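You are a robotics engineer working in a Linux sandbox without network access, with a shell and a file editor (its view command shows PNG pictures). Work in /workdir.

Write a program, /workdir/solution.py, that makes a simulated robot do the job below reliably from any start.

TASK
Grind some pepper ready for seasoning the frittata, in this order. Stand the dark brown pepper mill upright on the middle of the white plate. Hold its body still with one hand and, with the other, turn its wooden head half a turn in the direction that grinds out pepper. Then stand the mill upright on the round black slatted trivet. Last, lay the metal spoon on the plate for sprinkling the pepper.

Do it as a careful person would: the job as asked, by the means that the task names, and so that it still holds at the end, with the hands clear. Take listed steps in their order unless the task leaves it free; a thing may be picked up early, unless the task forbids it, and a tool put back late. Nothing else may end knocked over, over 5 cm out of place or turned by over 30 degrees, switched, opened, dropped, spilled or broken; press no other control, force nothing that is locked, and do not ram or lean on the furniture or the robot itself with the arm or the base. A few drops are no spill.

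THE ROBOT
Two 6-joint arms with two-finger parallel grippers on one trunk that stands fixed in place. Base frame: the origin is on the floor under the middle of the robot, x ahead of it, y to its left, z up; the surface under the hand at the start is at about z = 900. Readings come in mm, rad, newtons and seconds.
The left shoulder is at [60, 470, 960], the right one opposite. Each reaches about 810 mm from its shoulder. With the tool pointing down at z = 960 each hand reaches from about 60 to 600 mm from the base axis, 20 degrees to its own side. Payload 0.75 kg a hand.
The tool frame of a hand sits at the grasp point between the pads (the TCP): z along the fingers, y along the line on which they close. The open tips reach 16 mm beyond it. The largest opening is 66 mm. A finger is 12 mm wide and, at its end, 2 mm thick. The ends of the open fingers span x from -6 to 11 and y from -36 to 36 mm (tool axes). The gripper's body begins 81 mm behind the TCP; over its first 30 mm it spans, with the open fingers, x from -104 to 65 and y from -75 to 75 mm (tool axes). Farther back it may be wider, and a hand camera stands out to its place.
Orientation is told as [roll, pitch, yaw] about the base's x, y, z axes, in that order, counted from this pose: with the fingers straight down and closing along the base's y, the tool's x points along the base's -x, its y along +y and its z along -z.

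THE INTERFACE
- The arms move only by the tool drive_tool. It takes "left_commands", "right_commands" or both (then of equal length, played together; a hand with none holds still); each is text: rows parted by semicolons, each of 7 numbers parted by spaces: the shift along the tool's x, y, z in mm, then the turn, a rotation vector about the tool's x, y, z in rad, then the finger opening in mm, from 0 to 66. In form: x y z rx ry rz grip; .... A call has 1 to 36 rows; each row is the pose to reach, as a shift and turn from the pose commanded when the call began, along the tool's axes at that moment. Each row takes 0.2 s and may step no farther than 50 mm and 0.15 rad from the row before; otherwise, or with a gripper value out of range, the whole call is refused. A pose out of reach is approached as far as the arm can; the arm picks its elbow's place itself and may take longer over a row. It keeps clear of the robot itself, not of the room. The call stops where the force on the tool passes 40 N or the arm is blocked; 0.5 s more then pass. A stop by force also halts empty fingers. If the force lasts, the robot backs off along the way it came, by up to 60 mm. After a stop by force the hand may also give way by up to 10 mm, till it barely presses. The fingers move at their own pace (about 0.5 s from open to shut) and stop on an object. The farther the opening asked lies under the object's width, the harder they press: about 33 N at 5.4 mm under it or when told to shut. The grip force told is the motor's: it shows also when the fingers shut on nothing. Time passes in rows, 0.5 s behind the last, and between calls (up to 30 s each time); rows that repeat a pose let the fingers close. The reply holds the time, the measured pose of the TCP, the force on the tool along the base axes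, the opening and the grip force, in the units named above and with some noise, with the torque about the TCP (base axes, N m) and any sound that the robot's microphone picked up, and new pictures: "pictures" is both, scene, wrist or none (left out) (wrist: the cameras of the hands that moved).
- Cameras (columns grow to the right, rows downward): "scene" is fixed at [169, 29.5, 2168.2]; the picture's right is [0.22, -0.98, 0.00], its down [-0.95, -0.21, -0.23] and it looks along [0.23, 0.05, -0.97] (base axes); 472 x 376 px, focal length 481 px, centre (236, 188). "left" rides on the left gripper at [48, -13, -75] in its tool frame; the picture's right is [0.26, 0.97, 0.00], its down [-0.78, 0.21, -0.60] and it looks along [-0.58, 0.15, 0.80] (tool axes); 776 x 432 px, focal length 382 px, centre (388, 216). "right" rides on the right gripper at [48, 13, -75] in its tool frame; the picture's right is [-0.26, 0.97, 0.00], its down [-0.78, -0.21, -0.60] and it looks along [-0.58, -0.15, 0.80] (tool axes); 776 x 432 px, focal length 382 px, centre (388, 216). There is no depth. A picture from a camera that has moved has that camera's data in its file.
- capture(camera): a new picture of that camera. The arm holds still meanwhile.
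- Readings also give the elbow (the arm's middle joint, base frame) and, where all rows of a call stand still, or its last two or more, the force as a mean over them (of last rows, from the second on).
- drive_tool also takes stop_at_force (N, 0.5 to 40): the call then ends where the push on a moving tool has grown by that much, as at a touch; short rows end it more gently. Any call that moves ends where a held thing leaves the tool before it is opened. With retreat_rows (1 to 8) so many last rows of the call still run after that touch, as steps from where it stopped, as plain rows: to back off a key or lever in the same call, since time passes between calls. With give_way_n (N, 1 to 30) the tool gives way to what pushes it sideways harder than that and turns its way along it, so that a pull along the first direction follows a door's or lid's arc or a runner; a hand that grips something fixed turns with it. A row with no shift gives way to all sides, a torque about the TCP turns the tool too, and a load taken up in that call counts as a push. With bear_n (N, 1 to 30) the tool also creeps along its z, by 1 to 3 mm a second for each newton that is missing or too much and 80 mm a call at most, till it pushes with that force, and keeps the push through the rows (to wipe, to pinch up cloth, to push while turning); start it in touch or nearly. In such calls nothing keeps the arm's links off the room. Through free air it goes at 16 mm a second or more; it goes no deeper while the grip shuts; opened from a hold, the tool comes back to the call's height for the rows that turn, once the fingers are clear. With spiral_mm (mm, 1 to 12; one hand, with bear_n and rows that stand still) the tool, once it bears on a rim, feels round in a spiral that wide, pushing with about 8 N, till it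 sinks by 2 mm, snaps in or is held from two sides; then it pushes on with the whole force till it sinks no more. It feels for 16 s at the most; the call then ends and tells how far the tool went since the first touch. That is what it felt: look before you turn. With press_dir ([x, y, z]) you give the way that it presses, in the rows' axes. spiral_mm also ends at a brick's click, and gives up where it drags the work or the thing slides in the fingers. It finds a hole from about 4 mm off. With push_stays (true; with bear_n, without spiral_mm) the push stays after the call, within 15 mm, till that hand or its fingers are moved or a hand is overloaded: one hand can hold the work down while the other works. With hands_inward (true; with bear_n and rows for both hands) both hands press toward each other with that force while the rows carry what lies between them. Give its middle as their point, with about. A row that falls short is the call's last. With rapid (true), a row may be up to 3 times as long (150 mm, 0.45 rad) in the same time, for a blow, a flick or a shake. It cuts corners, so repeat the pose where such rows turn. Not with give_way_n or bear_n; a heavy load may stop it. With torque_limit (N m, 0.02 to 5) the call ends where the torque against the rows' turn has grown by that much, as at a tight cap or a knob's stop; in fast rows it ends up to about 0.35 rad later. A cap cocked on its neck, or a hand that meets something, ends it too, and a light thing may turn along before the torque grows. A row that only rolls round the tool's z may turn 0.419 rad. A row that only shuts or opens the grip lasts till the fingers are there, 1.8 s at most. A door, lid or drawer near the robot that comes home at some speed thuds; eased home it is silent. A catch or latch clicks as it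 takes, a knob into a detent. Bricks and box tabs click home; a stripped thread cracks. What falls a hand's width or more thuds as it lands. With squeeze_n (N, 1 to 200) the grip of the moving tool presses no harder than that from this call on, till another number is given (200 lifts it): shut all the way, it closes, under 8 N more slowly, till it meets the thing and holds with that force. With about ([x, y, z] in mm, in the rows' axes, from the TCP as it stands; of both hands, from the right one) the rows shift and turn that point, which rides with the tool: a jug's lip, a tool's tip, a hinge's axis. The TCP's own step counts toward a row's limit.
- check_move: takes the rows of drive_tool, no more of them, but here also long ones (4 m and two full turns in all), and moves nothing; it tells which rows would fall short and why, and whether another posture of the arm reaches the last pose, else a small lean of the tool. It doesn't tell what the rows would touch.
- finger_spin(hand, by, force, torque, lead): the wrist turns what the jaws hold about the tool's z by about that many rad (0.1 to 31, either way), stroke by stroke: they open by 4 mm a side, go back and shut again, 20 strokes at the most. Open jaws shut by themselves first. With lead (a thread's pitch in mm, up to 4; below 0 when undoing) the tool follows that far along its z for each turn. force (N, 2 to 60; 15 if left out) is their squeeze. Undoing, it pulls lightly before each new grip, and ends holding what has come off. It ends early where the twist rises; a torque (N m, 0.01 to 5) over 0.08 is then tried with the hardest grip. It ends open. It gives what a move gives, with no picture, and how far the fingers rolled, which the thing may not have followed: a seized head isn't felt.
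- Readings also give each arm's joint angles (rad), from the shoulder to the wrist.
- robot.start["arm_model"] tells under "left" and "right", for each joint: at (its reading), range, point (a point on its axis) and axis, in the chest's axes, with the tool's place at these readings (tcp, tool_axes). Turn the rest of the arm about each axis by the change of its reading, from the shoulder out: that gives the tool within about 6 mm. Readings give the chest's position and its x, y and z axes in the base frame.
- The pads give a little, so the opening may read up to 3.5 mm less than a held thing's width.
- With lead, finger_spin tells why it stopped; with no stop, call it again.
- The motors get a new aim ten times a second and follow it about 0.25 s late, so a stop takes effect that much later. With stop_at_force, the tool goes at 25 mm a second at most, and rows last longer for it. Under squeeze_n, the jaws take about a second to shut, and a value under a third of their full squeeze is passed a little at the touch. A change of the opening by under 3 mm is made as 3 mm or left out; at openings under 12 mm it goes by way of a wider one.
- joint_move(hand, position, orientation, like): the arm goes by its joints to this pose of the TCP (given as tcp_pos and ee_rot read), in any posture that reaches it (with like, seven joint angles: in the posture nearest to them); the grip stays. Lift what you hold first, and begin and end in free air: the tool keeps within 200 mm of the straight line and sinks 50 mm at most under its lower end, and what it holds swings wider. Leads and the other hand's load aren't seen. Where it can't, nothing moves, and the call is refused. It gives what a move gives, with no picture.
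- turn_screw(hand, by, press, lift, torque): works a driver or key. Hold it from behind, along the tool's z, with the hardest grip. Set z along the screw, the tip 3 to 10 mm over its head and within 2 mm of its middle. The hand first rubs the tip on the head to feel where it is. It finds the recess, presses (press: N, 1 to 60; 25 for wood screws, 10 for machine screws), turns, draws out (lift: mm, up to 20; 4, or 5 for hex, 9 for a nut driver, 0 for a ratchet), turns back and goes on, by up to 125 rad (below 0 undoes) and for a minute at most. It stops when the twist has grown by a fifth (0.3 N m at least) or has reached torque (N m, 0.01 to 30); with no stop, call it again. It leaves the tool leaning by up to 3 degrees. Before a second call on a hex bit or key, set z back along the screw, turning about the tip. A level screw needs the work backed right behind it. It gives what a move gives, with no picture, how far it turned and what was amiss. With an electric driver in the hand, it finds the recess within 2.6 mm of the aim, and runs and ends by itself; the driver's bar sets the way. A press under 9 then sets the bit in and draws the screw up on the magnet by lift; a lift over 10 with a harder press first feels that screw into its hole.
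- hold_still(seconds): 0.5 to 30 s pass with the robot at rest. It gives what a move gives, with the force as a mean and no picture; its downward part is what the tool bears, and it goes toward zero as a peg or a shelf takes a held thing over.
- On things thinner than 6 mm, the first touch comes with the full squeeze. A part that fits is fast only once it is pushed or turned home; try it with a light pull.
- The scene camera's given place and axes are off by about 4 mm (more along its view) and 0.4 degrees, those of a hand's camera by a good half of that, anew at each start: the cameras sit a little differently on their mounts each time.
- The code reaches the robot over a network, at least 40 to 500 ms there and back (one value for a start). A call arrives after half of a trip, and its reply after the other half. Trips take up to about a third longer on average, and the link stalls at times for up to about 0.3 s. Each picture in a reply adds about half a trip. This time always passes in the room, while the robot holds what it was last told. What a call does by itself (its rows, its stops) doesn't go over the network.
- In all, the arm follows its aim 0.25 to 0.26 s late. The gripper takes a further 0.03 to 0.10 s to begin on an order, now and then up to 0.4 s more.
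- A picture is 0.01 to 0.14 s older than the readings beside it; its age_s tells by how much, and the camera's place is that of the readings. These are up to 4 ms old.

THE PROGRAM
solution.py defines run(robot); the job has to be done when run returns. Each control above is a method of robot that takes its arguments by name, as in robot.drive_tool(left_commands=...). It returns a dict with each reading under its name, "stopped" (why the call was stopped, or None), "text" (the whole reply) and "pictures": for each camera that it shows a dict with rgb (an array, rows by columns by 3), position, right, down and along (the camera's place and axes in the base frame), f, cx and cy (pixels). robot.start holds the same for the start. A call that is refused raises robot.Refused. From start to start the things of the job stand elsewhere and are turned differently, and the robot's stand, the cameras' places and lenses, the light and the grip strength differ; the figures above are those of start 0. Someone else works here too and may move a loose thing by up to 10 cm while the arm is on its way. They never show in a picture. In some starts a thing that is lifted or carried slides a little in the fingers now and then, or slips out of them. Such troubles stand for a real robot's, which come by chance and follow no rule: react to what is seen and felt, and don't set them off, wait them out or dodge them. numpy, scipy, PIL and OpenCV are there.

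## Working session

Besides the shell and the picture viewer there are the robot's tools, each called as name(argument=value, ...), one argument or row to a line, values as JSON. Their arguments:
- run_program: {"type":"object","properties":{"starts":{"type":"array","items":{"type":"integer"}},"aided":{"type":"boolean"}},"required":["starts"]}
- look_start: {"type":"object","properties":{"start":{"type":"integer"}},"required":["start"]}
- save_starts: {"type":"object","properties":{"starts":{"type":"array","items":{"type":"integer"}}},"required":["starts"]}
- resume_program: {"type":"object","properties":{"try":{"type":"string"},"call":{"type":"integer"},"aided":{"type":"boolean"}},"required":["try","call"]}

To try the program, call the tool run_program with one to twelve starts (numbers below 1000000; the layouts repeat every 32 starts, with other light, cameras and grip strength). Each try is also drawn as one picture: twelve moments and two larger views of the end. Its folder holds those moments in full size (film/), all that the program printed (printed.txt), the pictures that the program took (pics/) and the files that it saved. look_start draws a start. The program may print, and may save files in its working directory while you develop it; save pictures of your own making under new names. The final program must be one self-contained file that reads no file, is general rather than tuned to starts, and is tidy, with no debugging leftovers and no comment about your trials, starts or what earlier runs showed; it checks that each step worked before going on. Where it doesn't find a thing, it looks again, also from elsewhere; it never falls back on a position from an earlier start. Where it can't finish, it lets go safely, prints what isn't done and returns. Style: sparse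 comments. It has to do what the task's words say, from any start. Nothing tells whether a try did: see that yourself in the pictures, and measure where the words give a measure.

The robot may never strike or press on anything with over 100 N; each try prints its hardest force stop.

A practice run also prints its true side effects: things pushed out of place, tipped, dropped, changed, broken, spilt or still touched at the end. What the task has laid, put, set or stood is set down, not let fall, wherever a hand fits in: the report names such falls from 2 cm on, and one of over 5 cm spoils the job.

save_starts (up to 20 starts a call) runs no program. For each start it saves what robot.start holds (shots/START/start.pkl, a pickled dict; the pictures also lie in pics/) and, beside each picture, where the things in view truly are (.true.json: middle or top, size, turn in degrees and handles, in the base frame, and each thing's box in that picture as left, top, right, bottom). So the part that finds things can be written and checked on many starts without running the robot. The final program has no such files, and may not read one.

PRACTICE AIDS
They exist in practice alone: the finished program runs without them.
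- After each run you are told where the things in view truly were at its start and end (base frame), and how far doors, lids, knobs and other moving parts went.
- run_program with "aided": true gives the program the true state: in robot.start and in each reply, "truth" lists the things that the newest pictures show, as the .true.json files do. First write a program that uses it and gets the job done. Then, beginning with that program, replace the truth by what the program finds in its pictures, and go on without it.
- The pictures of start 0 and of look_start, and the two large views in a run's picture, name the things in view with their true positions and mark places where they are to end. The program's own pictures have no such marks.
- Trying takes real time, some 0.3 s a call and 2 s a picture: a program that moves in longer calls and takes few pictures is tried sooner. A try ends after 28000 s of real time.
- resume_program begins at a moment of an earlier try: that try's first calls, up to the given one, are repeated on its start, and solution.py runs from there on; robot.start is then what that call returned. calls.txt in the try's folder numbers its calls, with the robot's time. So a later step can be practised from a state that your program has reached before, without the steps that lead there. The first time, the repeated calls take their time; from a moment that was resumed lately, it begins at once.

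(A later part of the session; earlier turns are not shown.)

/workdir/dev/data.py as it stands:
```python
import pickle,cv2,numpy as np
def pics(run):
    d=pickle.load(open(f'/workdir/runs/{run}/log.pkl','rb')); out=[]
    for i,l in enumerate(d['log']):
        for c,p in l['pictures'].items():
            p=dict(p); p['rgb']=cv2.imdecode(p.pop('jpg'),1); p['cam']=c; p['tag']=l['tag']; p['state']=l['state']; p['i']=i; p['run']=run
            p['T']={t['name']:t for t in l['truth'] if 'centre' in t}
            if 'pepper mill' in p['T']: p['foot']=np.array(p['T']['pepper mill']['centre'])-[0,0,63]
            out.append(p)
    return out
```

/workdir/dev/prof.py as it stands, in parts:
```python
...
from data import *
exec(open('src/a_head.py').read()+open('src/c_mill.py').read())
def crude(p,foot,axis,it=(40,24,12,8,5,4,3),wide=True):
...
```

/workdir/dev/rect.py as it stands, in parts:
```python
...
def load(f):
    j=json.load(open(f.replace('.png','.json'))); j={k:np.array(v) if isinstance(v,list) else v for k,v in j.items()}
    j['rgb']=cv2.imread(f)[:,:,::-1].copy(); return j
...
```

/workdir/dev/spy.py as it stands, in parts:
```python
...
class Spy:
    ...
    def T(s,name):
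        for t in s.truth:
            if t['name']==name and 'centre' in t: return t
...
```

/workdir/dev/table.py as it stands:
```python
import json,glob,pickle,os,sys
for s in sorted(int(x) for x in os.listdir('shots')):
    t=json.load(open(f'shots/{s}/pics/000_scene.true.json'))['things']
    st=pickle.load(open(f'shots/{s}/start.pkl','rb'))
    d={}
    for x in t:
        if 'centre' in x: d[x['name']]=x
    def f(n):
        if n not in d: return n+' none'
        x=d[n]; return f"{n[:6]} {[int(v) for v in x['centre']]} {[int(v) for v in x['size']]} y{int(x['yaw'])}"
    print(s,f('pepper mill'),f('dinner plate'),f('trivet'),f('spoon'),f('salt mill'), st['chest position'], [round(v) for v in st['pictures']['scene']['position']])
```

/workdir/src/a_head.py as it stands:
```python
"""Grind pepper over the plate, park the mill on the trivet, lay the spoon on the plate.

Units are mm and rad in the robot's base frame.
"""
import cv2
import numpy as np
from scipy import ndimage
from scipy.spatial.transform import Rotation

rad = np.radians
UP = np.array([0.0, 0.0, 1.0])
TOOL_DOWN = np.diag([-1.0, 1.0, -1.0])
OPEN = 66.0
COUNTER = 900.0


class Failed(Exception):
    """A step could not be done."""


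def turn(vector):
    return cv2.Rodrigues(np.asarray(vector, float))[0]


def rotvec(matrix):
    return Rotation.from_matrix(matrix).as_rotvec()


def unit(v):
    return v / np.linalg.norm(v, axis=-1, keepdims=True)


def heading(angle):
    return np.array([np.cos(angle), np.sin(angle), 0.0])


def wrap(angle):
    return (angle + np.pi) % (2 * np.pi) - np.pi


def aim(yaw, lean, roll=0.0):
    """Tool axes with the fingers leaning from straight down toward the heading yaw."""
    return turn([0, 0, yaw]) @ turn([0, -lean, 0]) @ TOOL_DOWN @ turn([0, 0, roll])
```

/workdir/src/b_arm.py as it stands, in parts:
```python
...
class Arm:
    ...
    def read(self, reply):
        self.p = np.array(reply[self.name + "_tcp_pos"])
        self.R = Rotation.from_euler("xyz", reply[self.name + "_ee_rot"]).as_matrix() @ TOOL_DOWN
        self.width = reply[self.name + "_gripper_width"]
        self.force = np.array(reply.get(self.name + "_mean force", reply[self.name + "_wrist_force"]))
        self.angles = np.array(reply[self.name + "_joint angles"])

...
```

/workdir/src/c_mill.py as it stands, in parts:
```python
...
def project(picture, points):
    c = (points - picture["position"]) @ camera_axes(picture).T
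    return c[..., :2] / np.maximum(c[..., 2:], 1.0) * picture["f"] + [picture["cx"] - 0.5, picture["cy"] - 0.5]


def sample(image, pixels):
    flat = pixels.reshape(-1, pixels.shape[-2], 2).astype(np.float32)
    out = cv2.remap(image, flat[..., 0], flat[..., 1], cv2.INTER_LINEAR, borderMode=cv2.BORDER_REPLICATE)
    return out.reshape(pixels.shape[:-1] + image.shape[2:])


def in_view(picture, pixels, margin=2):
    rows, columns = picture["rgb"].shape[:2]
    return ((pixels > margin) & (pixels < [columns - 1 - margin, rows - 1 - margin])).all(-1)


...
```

```bash
cd /workdir && python3 dev/table.py | cut -c1-330; python3 - <<'E'
import cv2,numpy as np
ims=[cv2.imread(f'shots/{s}/pics/000_scene.png') for s in range(32)]
print([i.shape for i in ims][:4])
for k in range(4):
    cv2.imwrite(f'view/sc{k}.png',np.vstack([np.hstack(ims[k*8+j*4:k*8+j*4+4]) for j in range(2)]))
E
cat shots/0/pics/000_scene.true.json | head -c 3000
```

```text
0 pepper [592, 68, 1001] [57, 57, 126] y-90 dinner [356, 43, 912] [270, 266, 25] y77 trivet [425, 410, 909] [180, 180, 18] y134 spoon [346, -273, 909] [189, 39, 18] y67 salt m [630, -510, 963] [57, 57, 126] y-90 [0.0, 0.0, 960.1] [169, 30, 2168]
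1 pepper [592, 68, 1001] [57, 57, 126] y-90 dinner [357, 102, 912] [270, 266, 25] y2 trivet [365, 407, 909] [180, 180, 18] y40 spoon [418, -222, 909] [189, 39, 18] y-92 salt m [630, -510, 963] [57, 57, 126] y-90 [-0.1, -0.0, 960.0] [80, 116, 2147]
2 pepper [592, 118, 1001] [57, 57, 126] y-90 dinner [340, 167, 912] [270, 266, 25] y86 trivet [422, 450, 909] [180, 180, 18] y-87 spoon [305, -208, 909] [189, 39, 18] y-126 salt m [630, -460, 963] [57, 57, 126] y-90 [0.0, 0.0, 960.1] [257, -5, 2190]
3 pepper [592, -132, 1001] [57, 57, 126] y-90 dinner [358, -212, 912] [270, 266, 25] y90 trivet none spoon [362, -430, 909] [189, 39, 18] y-19 salt mill none [-0.2, 0.0, 960.0] [322, 118, 2178]
4 pepper [592, 168, 1001] [57, 57, 126] y-90 dinner [385, 150, 912] [270, 266, 25] y-90 trivet [423, 491, 909] [180, 180, 18] y17 spoon [326, -164, 909] [189, 39, 18] y-150 salt m [630, -410, 963] [57, 57, 126] y-90 [0.2, 0.1, 959.9] [56, -177, 2139]
5 pepper [592, 68, 1001] [57, 57, 126] y-90 dinner [371, 34, 912] [270, 266, 25] y-8 trivet [380, 341, 909] [180, 180, 18] y-129 spoon [399, -264, 909] [189, 39, 18] y130 salt m [630, -510, 963] [57, 57, 126] y-90 [0.3, -0.0, 959.9] [125, -138, 2103]
6 pepper [592, 118, 1001] [57, 57, 126] y-90 dinner [379, 140, 912] [270, 266, 25] y93 trivet [446, 451, 909] [180, 180, 18] y11 spoon [367, -144, 909] [189, 39, 18] y-135 salt m [630, -460, 963] [57, 57, 126] y-90 [0.1, -0.1, 960.3] [-16, -41, 2117]
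7 pepper [592, 118, 1001] [57, 57, 126] y-90 dinner [385, 100, 912] [270, 266, 25] y-90 trivet [352, 426, 909] [180, 180, 18] y-112 spoon [416, -216, 909] [189, 39, 18] y-36 salt m [630, -460, 963] [57, 57, 126] y-90 [0.1, -0.1, 960.0] [466, -288, 2148]
8 pepper [592, -132, 1001] [57, 57, 126] y-90 dinner [385, -150, 912] [270, 266, 25] y-90 trivet [312, 154, 909] [180, 180, 18] y97 spoon [403, -425, 909] [189, 39, 18] y-10 salt mill none [0.0, -0.2, 960.0] [544, 348, 2110]
9 pepper [592, 168, 1001] [57, 57, 126] y-90 dinner [385, 150, 912] [270, 266, 25] y-90 trivet [303, 401, 909] [180, 180, 18] y5 spoon [417, -182, 909] [189, 39, 18] y149 salt m [630, -410, 963] [57, 57, 126] y-90 [-0.2, 0.2, 960.0] [473, -219, 2152]
10 pepper [592, 68, 1001] [57, 57, 126] y-90 dinner [385, 50, 912] [270, 266, 25] y-90 trivet [341, 319, 909] [180, 180, 18] y0 spoon [374, -217, 909] [189, 39, 18] y-136 salt m [630, -510, 963] [57, 57, 126] y-90 [0.1, -0.1, 960.0] [14, 153, 2029]
11 pepper [592, 68, 1001] [57, 57, 126] y-90 dinner [334, 48, 912] [270, 266, 25] y-4 trivet [447, 356, 909] [180, 180, 18] y160 spoon [317, -258, 909] [189, 39, 18] y20 salt m [630, -510, 963] [57, 57, 126] y-90 [-0.1, 0.3, 959.9] [291, -109, 2139]
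12 pepper [592, 68, 1001] [57, 57, 126] y-90 dinner [385, 50, 912] [270, 266, 25] y-90 trivet [450, 316, 909] [180, 180, 18] y-7 spoon [414, -207, 909] [189, 39, 18] y-49 salt m [630, -510, 963] [57, 57, 126] y-90 [0.2, -0.1, 960.0] [554, -282, 2051]
13 pepper [592, 68, 1001] [57, 57, 126] y-90 dinner [385, 50, 912] [270, 266, 25] y-90 trivet [390, 360, 909] [180, 180, 18] y158 spoon [424, -243, 909] [189, 39, 18] y-176 salt m [630, -510, 963] [57, 57, 126] y-90 [0.0, -0.1, 959.9] [277, -26, 2149]
14 pepper [592, -132, 1001] [57, 57, 126] y-90 dinner [385, -150, 912] [270, 266, 25] y-90 trivet [438, 176, 909] [180, 180, 18] y103 spoon [309, -380, 909] [189, 39, 18] y47 salt mill none [-0.1, -0.1, 959.9] [168, -32, 2146]
15 pepper [592, 68, 1001] [57, 57, 126] y-90 dinner [385, 50, 912] [270, 266, 25] y-90 trivet [347, 335, 909] [180, 180, 18] y161 spoon [364, -176, 909] [189, 39, 18] y20 salt m [630, -510, 963] [57, 57, 126] y-90 [0.0, -0.1, 960.0] [297, -349, 2068]
16 pepper [592, 168, 1001] [57, 57, 126] y-90 dinner [385, 150, 912] [270, 266, 25] y-90 trivet [384, 519, 909] [180, 180, 18] y-175 spoon [369, -114, 909] [189, 39, 18] y-174 salt m [630, -410, 963] [57, 57, 126] y-90 [0.0, 0.3, 960.0] [518, -239, 2179]
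17 pepper [592, 168, 1001] [57, 57, 126] y-90 dinner [385, 150, 912] [270, 266, 25] y-90 trivet [447, 395, 909] [180, 180, 18] y-92 spoon [338, -160, 909] [189, 39, 18] y44 salt m [630, -410, 963] [57, 57, 126] y-90 [0.1, 0.0, 960.2] [347, 384, 2087]
18 pepper [592, 168, 1001] [57, 57, 126] y-90 dinner [366, 132, 912] [270, 266, 25] y-94 trivet [319, 438, 909] [180, 180, 18] y-83 spoon [366, -132, 909] [189, 39, 18] y71 salt m [630, -410, 963] [57, 57, 126] y-90 [0.0, 0.0, 959.9] [385, -182, 2180]
19 pepper [592, -132, 1001] [57, 57, 126] y-90 dinner [385, -150, 912] [270, 266, 25] y-90 trivet [363, 224, 909] [180, 180, 18] y-174 spoon [386, -437, 909] [189, 39, 18] y46 salt mill none [-0.0, 0.1, 960.1] [187, 111, 2181]
20 pepper [592, 68, 1001] [57, 57, 126] y-90 dinner [385, 50, 912] [270, 266, 25] y-90 trivet [337, 365, 909] [180, 180, 18] y-144 spoon [328, -198, 909] [189, 39, 18] y13 salt m [630, -510, 963] [57, 57, 126] y-90 [0.1, 0.0, 959.9] [-1, 47, 2104]
21 pepper [592, 68, 1001] [57, 57, 126] y-90 dinner [385, 50, 912] [270, 266, 25] y-90 trivet [384, 380, 909] [180, 180, 18] y82 spoon [441, -247, 909] [189, 39, 18] y50 salt m [630, -510, 963] [57, 57, 126] y-90 [-0.0, 0.1, 960.0] [107, 59, 2121]
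22 pepper [592, 68, 1001] [57, 57, 126] y-90 dinner [385, 50, 912] [270, 266, 25] y-90 trivet [315, 338, 909] [180, 180, 18] y101 spoon [411, -210, 909] [189, 39, 18] y-137 salt m [630, -510, 963] [57, 57, 126] y-90 [-0.1, 0.1, 959.9] [117, -2, 2108]
23 pepper [592, 68, 1001] [57, 57, 126] y-90 dinner [385, 50, 912] [270, 266, 25] y-90 trivet [323, 330, 909] [180, 180, 18] y-2 spoon [451, -272, 909] [189, 39, 18] y-107 salt m [630, -510, 963] [57, 57, 126] y-90 [-0.0, 0.0, 959.9] [585, -268, 2048]
24 pepper [592, 68, 1001] [57, 57, 126] y-90 dinner [385, 50, 912] [270, 266, 25] y-90 trivet [417, 355, 909] [180, 180, 18] y-62 spoon [405, -295, 909] [189, 39, 18] y-103 salt m [630, -510, 963] [57, 57, 126] y-90 [-0.0, -0.1, 960.0] [306, -45, 2146]
25 pepper [592, 118, 1001] [57, 57, 126] y-90 dinner [370, 85, 912] [270, 266, 25] y94 trivet [424, 429, 909] [180, 180, 18] y-96 spoon [418, -220, 909] [189, 39, 18] y68 salt m [630, -460, 963] [57, 57, 126] y-90 [0.1, -0.0, 960.0] [437, -212, 2161]
26 pepper [592, 68, 1001] [57, 57, 126] y-90 dinner [385, 50, 912] [270, 266, 25] y-90 trivet [459, 362, 909] [180, 180, 18] y-87 spoon [371, -248, 909] [189, 39, 18] y-160 salt m [630, -510, 963] [57, 57, 126] y-90 [-0.1, -0.0, 960.1] [491, -299, 2085]
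27 pepper [592, 68, 1001] [57, 57, 126] y-90 dinner [363, 39, 912] [270, 266, 25] y-5 trivet [348, 391, 909] [180, 180, 18] y51 spoon [388, -230, 909] [189, 39, 18] y-73 salt m [630, -510, 963] [57, 57, 126] y-90 [-0.1, 0.0, 959.9] [257, 48, 2181]
28 pepper [592, 68, 1001] [57, 57, 126] y-90 dinner [385, 50, 912] [270, 266, 25] y-90 trivet [365, 342, 909] [180, 180, 18] y96 spoon [305, -239, 909] [189, 39, 18] y-145 salt m [630, -510, 963] [57, 57, 126] y-90 [0.1, -0.0, 960.0] [149, -171, 2087]
29 pepper [592, 68, 1001] [57, 57, 126] y-90 dinner [385, 50, 912] [270, 266, 25] y-90 trivet [333, 311, 909] [180, 180, 18] y5 spoon [361, -241, 909] [189, 39, 18] y-115 salt m [630, -510, 963] [57, 57, 126] y-90 [0.0, 0.1, 960.0] [207, 34, 2096]
30 pepper [592, 68, 1001] [57, 57, 126] y-90 dinner [356, 40, 912] [270, 266, 25] y-178 trivet [395, 358, 909] [180, 180, 18] y78 spoon [297, -220, 909] [189, 39, 18] y-145 salt m [630, -510, 963] [57, 57, 126] y-90 [-0.0, 0.1, 960.1] [222, 241, 2103]
31 pepper [592, 168, 1001] [57, 57, 126] y-90 dinner [385, 150, 912] [270, 266, 25] y-90 trivet [345, 413, 909] [180, 180, 18] y165 spoon [439, -106, 909] [189, 39, 18] y-80 salt m [630, -410, 963] [57, 57, 126] y-90 [-0.0, -0.0, 960.0] [608, -307, 2109]
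[(376, 472, 3), (376, 472, 3), (376, 472, 3), (376, 472, 3)]
{"time_s": 0.0, "things": [{"name": "pepper mill", "centre": [592.0, 68.0, 1001.0], "size": [57.0, 57.0, 126.0], "yaw": -90.0, "tilt": 0, "foot_top_z": [938.0, 1064.0], "box": [251, 127, 274, 154]}, {"name": "dinner plate", "centre": [356.0, 43.0, 912.0], "size": [270.0, 266.0, 25.0], "yaw": 77.0, "tilt": 0, "foot_top_z": [900.0, 925.0], "box": [200, 182, 303, 285]}, {"name": "pepper mill head", "centre": [592.0, 68.0, 1090.0], "handles": [[592.0, 68.0, 1094.0]], "moves": "turns", "axis": [0.0, 0.0, -1.0], "pivot": [592.0, 68.0, 1093.0], "now": 0.0, "shut_open": [0.0, 360.0], "box": [253, 111, 276, 136]}, {"name": "trivet", "top": [425.0, 410.0, 918.0], "size": [122.0, 122.0], "yaw": 134.0}, {"name": "spoon", "centre": [346.0, -273.0, 909.0], "size": [189.0, 39.0, 18.0], "yaw": 67.0, "tilt": 0, "foot_top_z": [900.0, 918.0], "handles": [[336.0, -297.0, 908.0]], "box": [338, 240, 400, 287]}, {"name": "trivet", "centre": [425.0, 410.0, 909.0], "size": [180.0, 180.0, 18.0], "yaw": 134.0, "tilt": 0, "foot_top_z": [900.0, 918.0], "box": [91, 146, 158, 210]}, {"name": "salt mill head", "centre": [630.0, -510.0, 1052.0], "handles": [[630.0, -510.0, 1056.0]], "moves": "turns", "axis": [0.0, 0.0, -1.0], "pivot": [630.0, -510.0, 1055.0], "now": 0.0, "shut_open": [0.0, 360.0]}, {"name": "oven temperature dial", "centre": [219.0, 530.0, 796.0], "handles": [[216.0, 530.0, 796.0]], "moves": "turns", "axis": [1.0, 0.0, 0.0], "pivot": [230.0, 530.0, 796.0], "now": 0.0, "shut_open": [0.0, 260.0], "box": [65, 242, 82, 252]}, {"name": "salt mill", "centre": [630.0, -510.0, 963.0], "size": [57.0, 57.0, 126.0], "yaw": -90.0, "tilt": 0, "foot_top_z": [900.0, 1026.0], "box": [462, 169, 472, 191]}, {"name": "back left burner knob", "centre":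 [598.0, 308.0, 917.0], "handles": [[598.0, 308.0, 927.0]], "moves": "turns", "axis": [0.0, 0.0, 1.0], "pivot": [598.0, 308.0, 907.0], "now": 0.0, "shut_open": [0.0, 180.0], "box": [170, 118, 185, 135]}]}
```

View /workdir/view/sc0.png

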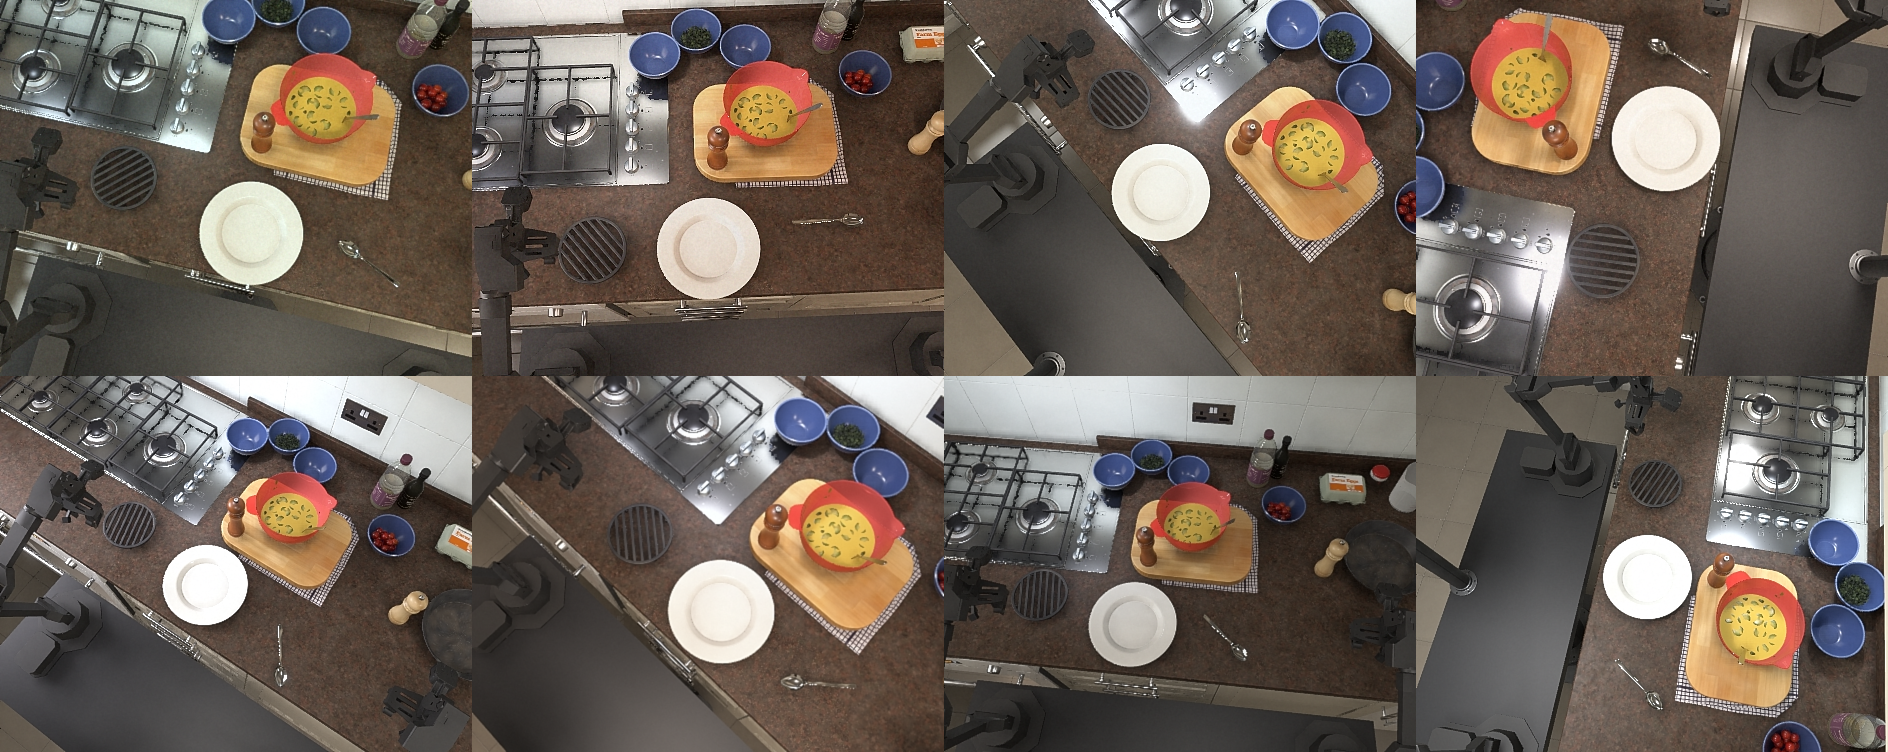

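```bash
cd /workdir && cat > dev/scn.py <<'E'
import pickle,json,numpy as np,cv2
def scene(s):
    st=pickle.load(open(f'/workdir/shots/{s}/start.pkl','rb'))
    p={k:(np.array(v) if isinstance(v,list) else v) for k,v in st['pictures']['scene'].items()}
    p['T']={t['name']:t for t in json.load(open(f'/workdir/shots/{s}/pics/000_scene.true.json'))['things'] if 'centre' in t}
    return p
E
python3 - <<'E'
import sys; sys.path.insert(0,'dev')
from scn import *
exec(open('src/a_head.py').read()+open('src/c_mill.py').read())
ims=[]
for s in range(32):
    p=scene(s)
    x,y=np.meshgrid(np.arange(760,180,-2.5),np.arange(680,-620,-2.5),indexing='ij')
    px=project(p,np.stack([x,y,x*0+905],-1))
    im=sample(p['rgb'],px)*in_view(p,px,0)[...,None]
    im=im[...,::-1].copy(); cv2.putText(im,str(s),(4,14),0,.5,(0,255,0)); ims.append(im)
for k in range(2):
    cv2.imwrite(f'view/r{k}.png',np.vstack([np.hstack(ims[k*16+j*4:k*16+j*4+4]) for j in range(4)]))
E
```

```text
(no output)
```

View /workdir/view/r0.png

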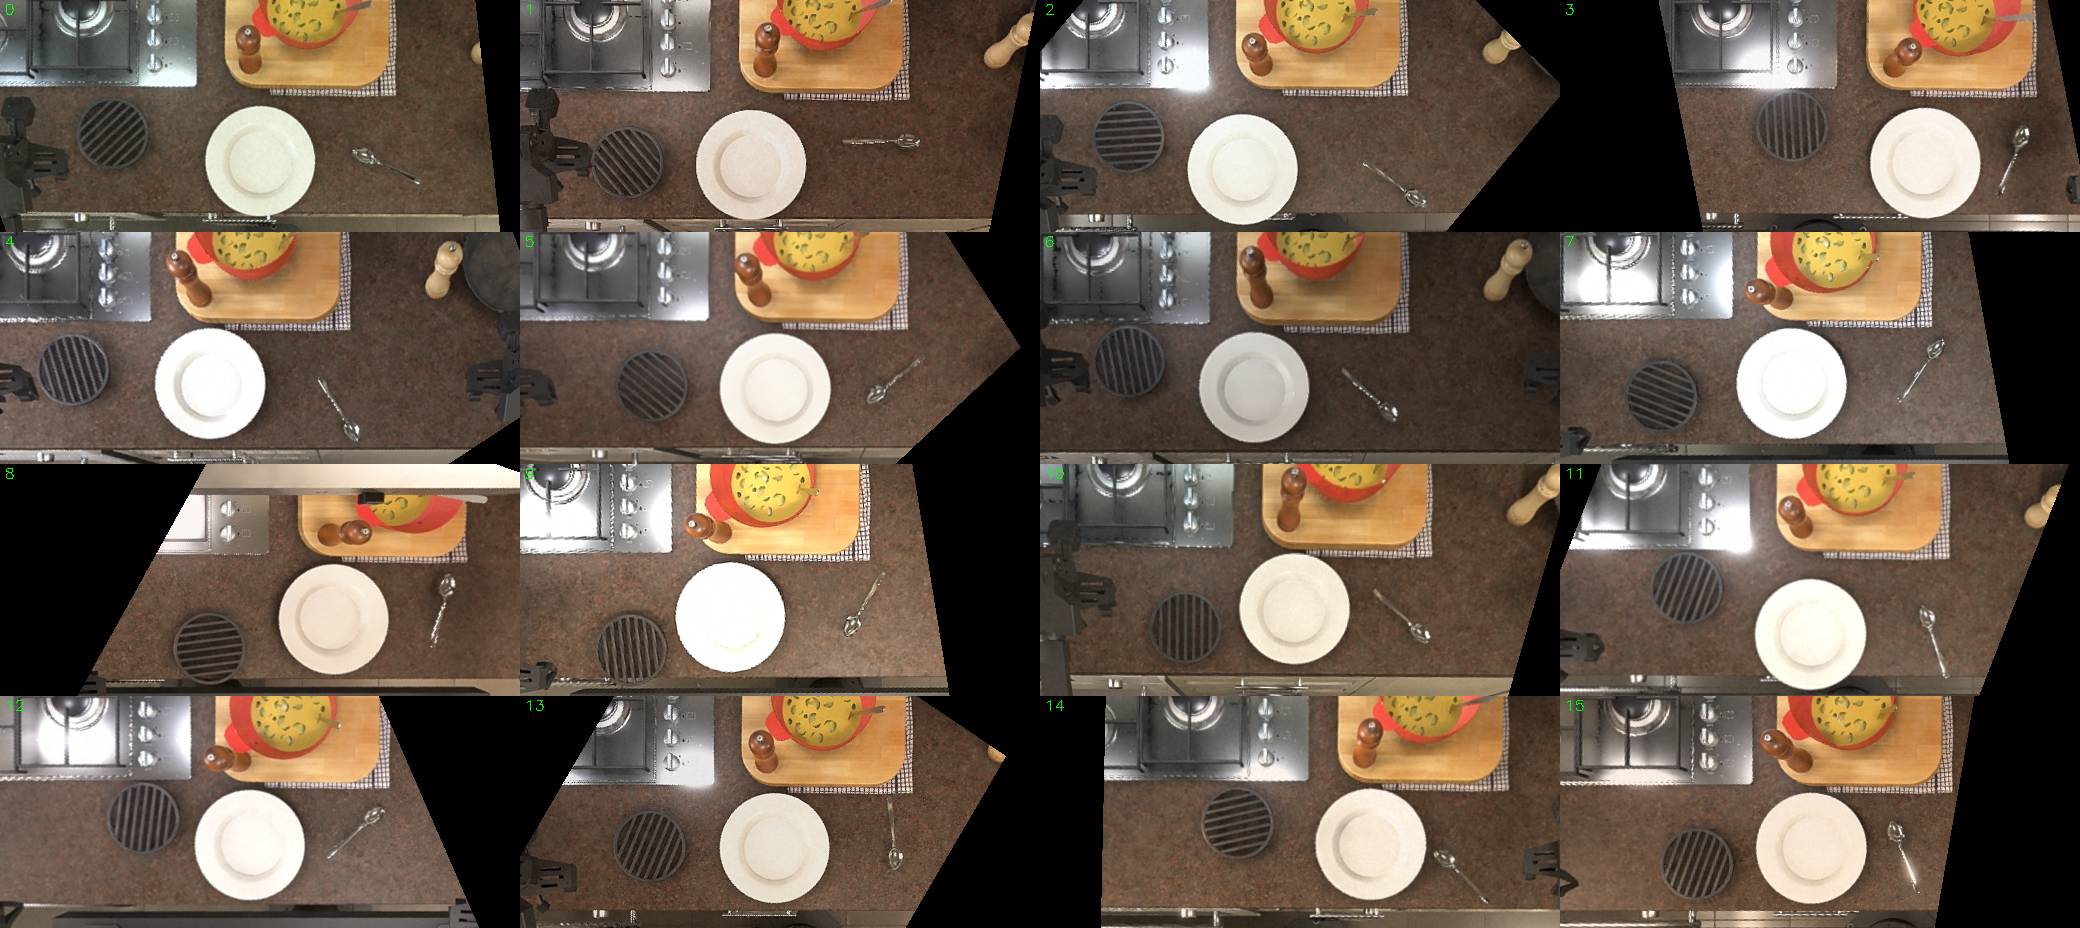

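View /workdir/view/r1.png

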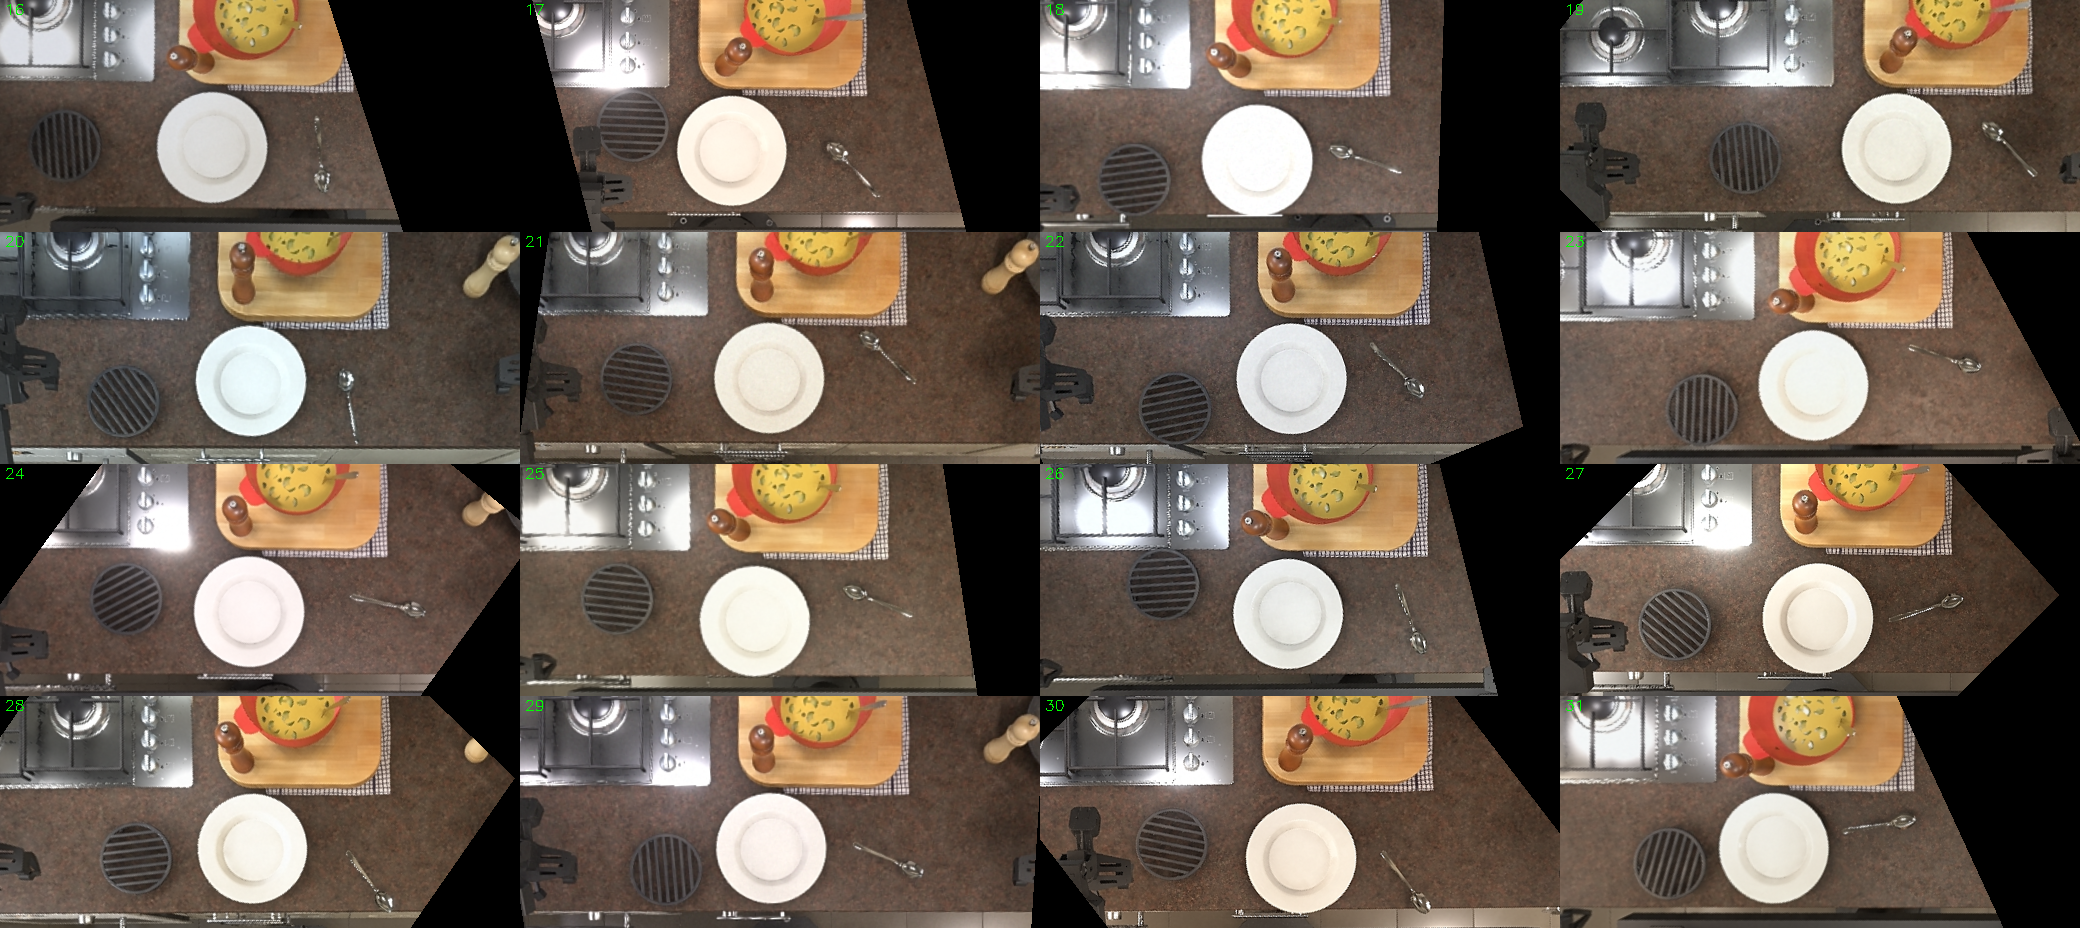

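```bash
cd /workdir && python3 - <<'E'
import sys; sys.path.insert(0,'dev')
from data import *
P=pics('008_start3')
print([(p['i'],p['cam'][0],p['tag']) for p in P])
ims=[cv2.resize(p['rgb'][::-1,::-1,::-1],None,fx=.5,fy=.5,interpolation=cv2.INTER_AREA) for p in P]
while len(ims)%5: ims.append(ims[0]*0)
cv2.imwrite('view/a.png',np.vstack([np.hstack(ims[i:i+5]) for i in range(0,len(ims),5)]))
E
```

```text
[(3, 'r', 'side'), (5, 'r', 'side'), (7, 'r', 'side'), (9, 'r', 'side'), (11, 'r', 'side'), (13, 'r', 'side'), (15, 'r', 'lift'), (17, 'r', 'carry'), (26, 'r', 'down'), (28, 'r', 'side'), (30, 'r', 'side'), (32, 'r', 'side'), (34, 'r', 'side'), (36, 'r', 'side'), (38, 'r', 'roll'), (40, 'r', 'roll'), (42, 'r', 'roll'), (44, 'r', 'away'), (46, 'l', 'side'), (48, 'l', 'side'), (50, 'l', 'side'), (52, 'l', 'side')]
```

View /workdir/view/a.png

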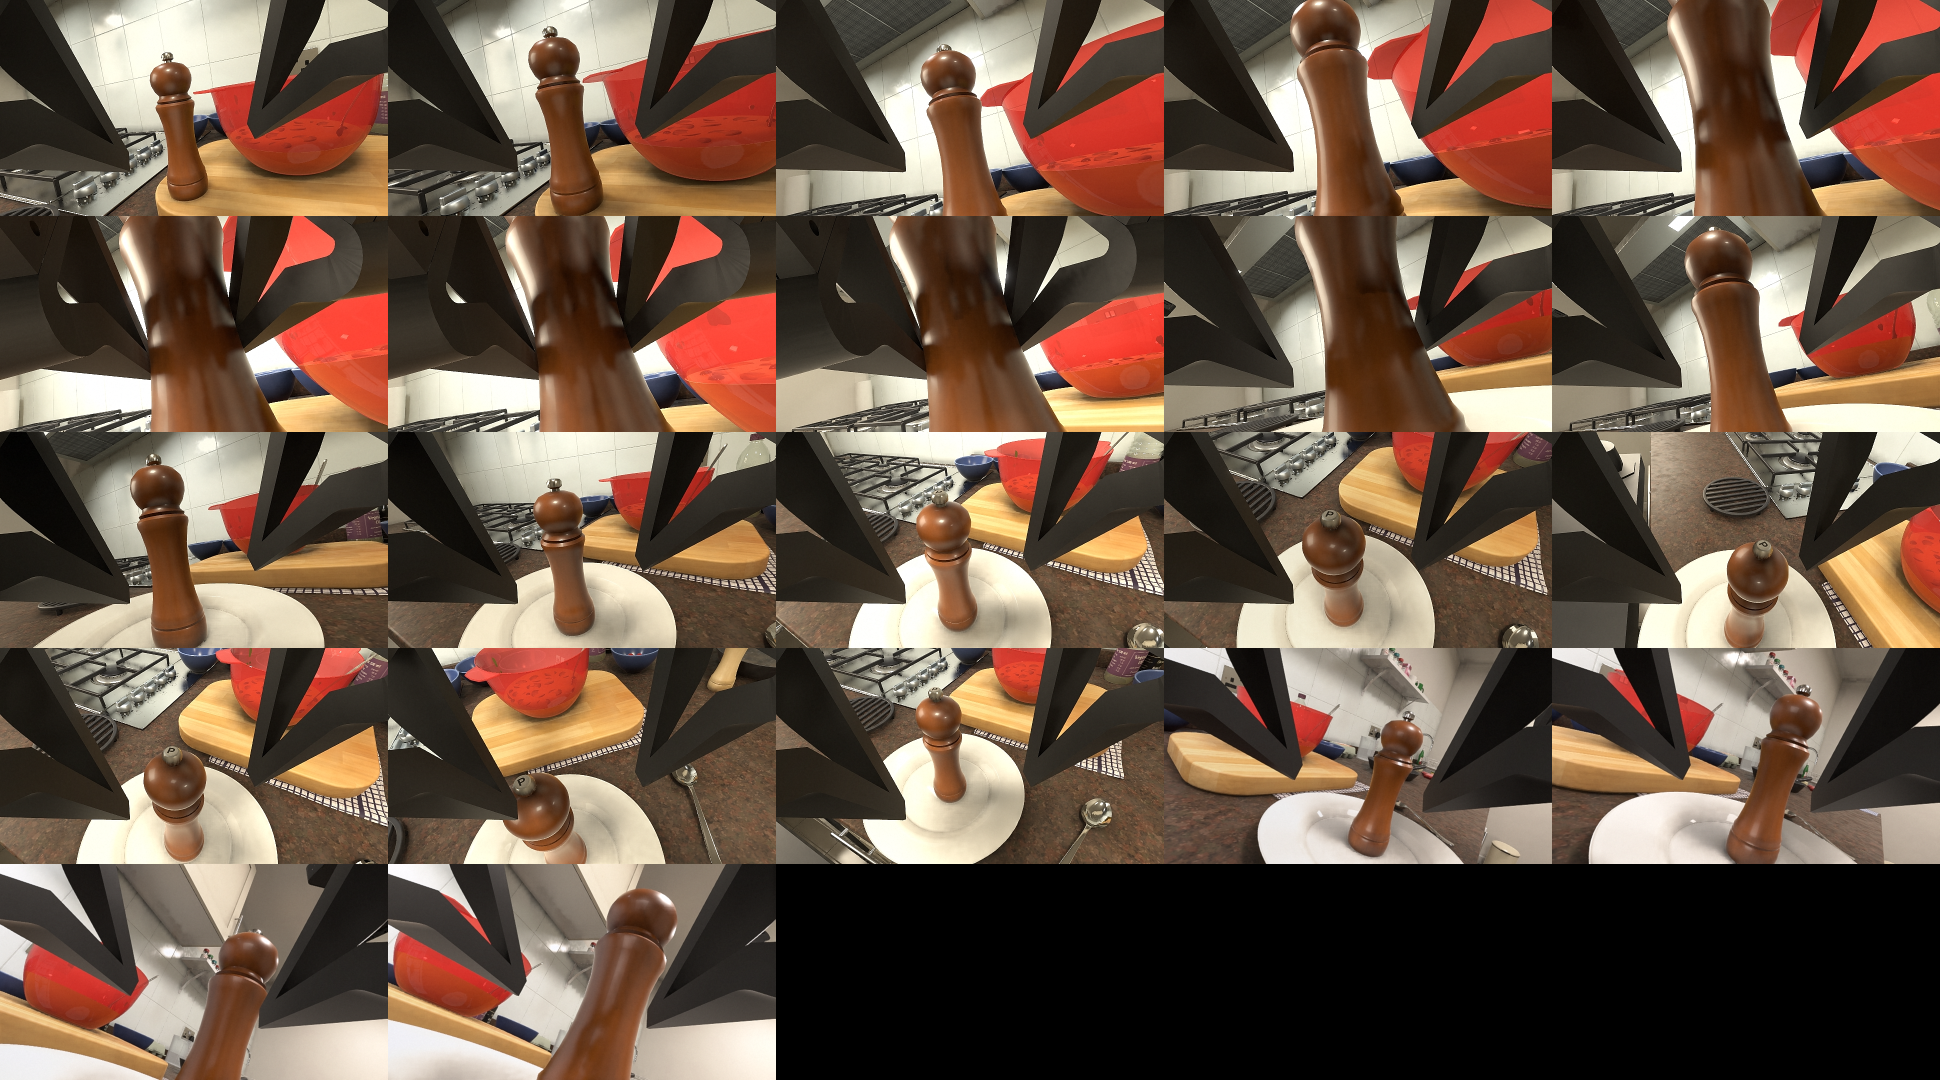

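```bash
cd /workdir && python3 - <<'E'
import sys; sys.path.insert(0,'dev')
from scn import *
exec(open('src/a_head.py').read()+open('src/c_mill.py').read())
# mean appearance of the spoon, trivet, plate in own frames
def own(p,c,yaw,z,w,h,step=1):
    u,v=np.meshgrid(np.arange(-w,w+.1,step),np.arange(-h,h+.1,step))
    P=np.array([c[0],c[1],z])+u[...,None]*heading(yaw)+v[...,None]*heading(yaw+np.pi/2)
    return sample(p['rgb'],project(p,P))
sp=[];tr=[];pl=[]
for s in range(32):
    p=scene(s); T=p['T']
    sp.append(own(p,T['spoon']['centre'],rad(T['spoon']['yaw']),908,115,40))
    if 'trivet' in T: tr.append(own(p,T['trivet']['centre'],rad(T['trivet']['yaw']),918,115,115))
a=np.vstack([np.hstack(sp[i:i+8]) for i in range(0,32,8)])
b=np.vstack([np.hstack(tr[i:i+8]) for i in range(0,16,8)])
cv2.imwrite('view/a.png',np.vstack([a,b])[...,::-1])
st=pickle.load(open('shots/0/start.pkl','rb')); print(st['arm_model']['left']); print(st.keys()); print({k:v for k,v in st['pictures']['left'].items() if k!='rgb'})
E
```

```text
{'at': [0.00122, -0.3351, 0.0, 1.58371, 0.00052, 1.90101, 0.00105], 'range': [[-3.05433, 3.05433], [-1.81514, 1.22173], [0.0, 0.0], [0.03491, 3.10669], [-3.05433, 3.05433], [-1.8326, 2.19911], [-3.05433, 3.05433]], 'point': [[60.0, 470.0, -48.1], [60.0, 470.0, 0.0], [60.0, 470.0, 0.0], [17.6, 470.0, 302.9], [207.3, 469.8, 366.2], [302.1, 469.7, 397.9], [301.3, 469.7, 293.2]], 'axis': [[0.0, 0.0, -1.0], [0.0012, 1.0, 0.0], [0.0, 0.0, 0.0], [0.0012, 1.0, 0.0], [-0.9485, 0.0011, -0.3167], [0.0013, 1.0, -0.0004], [0.0079, 0.0004, 1.0]], 'slides': [False, False, False, False, False, False, False], 'tcp': [300.6, 469.6, 198.2], 'tool_axes': [[-1.0, -0.0006, 0.0071], [-0.0006, 1.0, -0.0004], [-0.0071, -0.0004, -1.0]]}
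dict_keys(['stopped', 'text', 'clock', 'left_tcp_pos', 'left_ee_rot', 'left_wrist_force', 'left_ft_torque', 'left_gripper_width', 'left_gripper_force', 'left_joint angles', 'left_elbow', 'right_tcp_pos', 'right_ee_rot', 'right_wrist_force', 'right_ft_torque', 'right_gripper_width', 'right_gripper_force', 'right_joint angles', 'right_elbow', 'chest position', 'chest axes', 'pictures', 'arm_model'])
{'position': array([ 254.3,  457.5, 1233.8]), 'right': array([-0.2581,  0.9661,  0.0015]), 'down': array([0.7793, 0.2073, 0.5913]), 'along': array([ 0.5709,  0.1538, -0.8064]), 'f': 382.5, 'cx': 388.0, 'cy': 216.0, 'age_s': 0.042}
```

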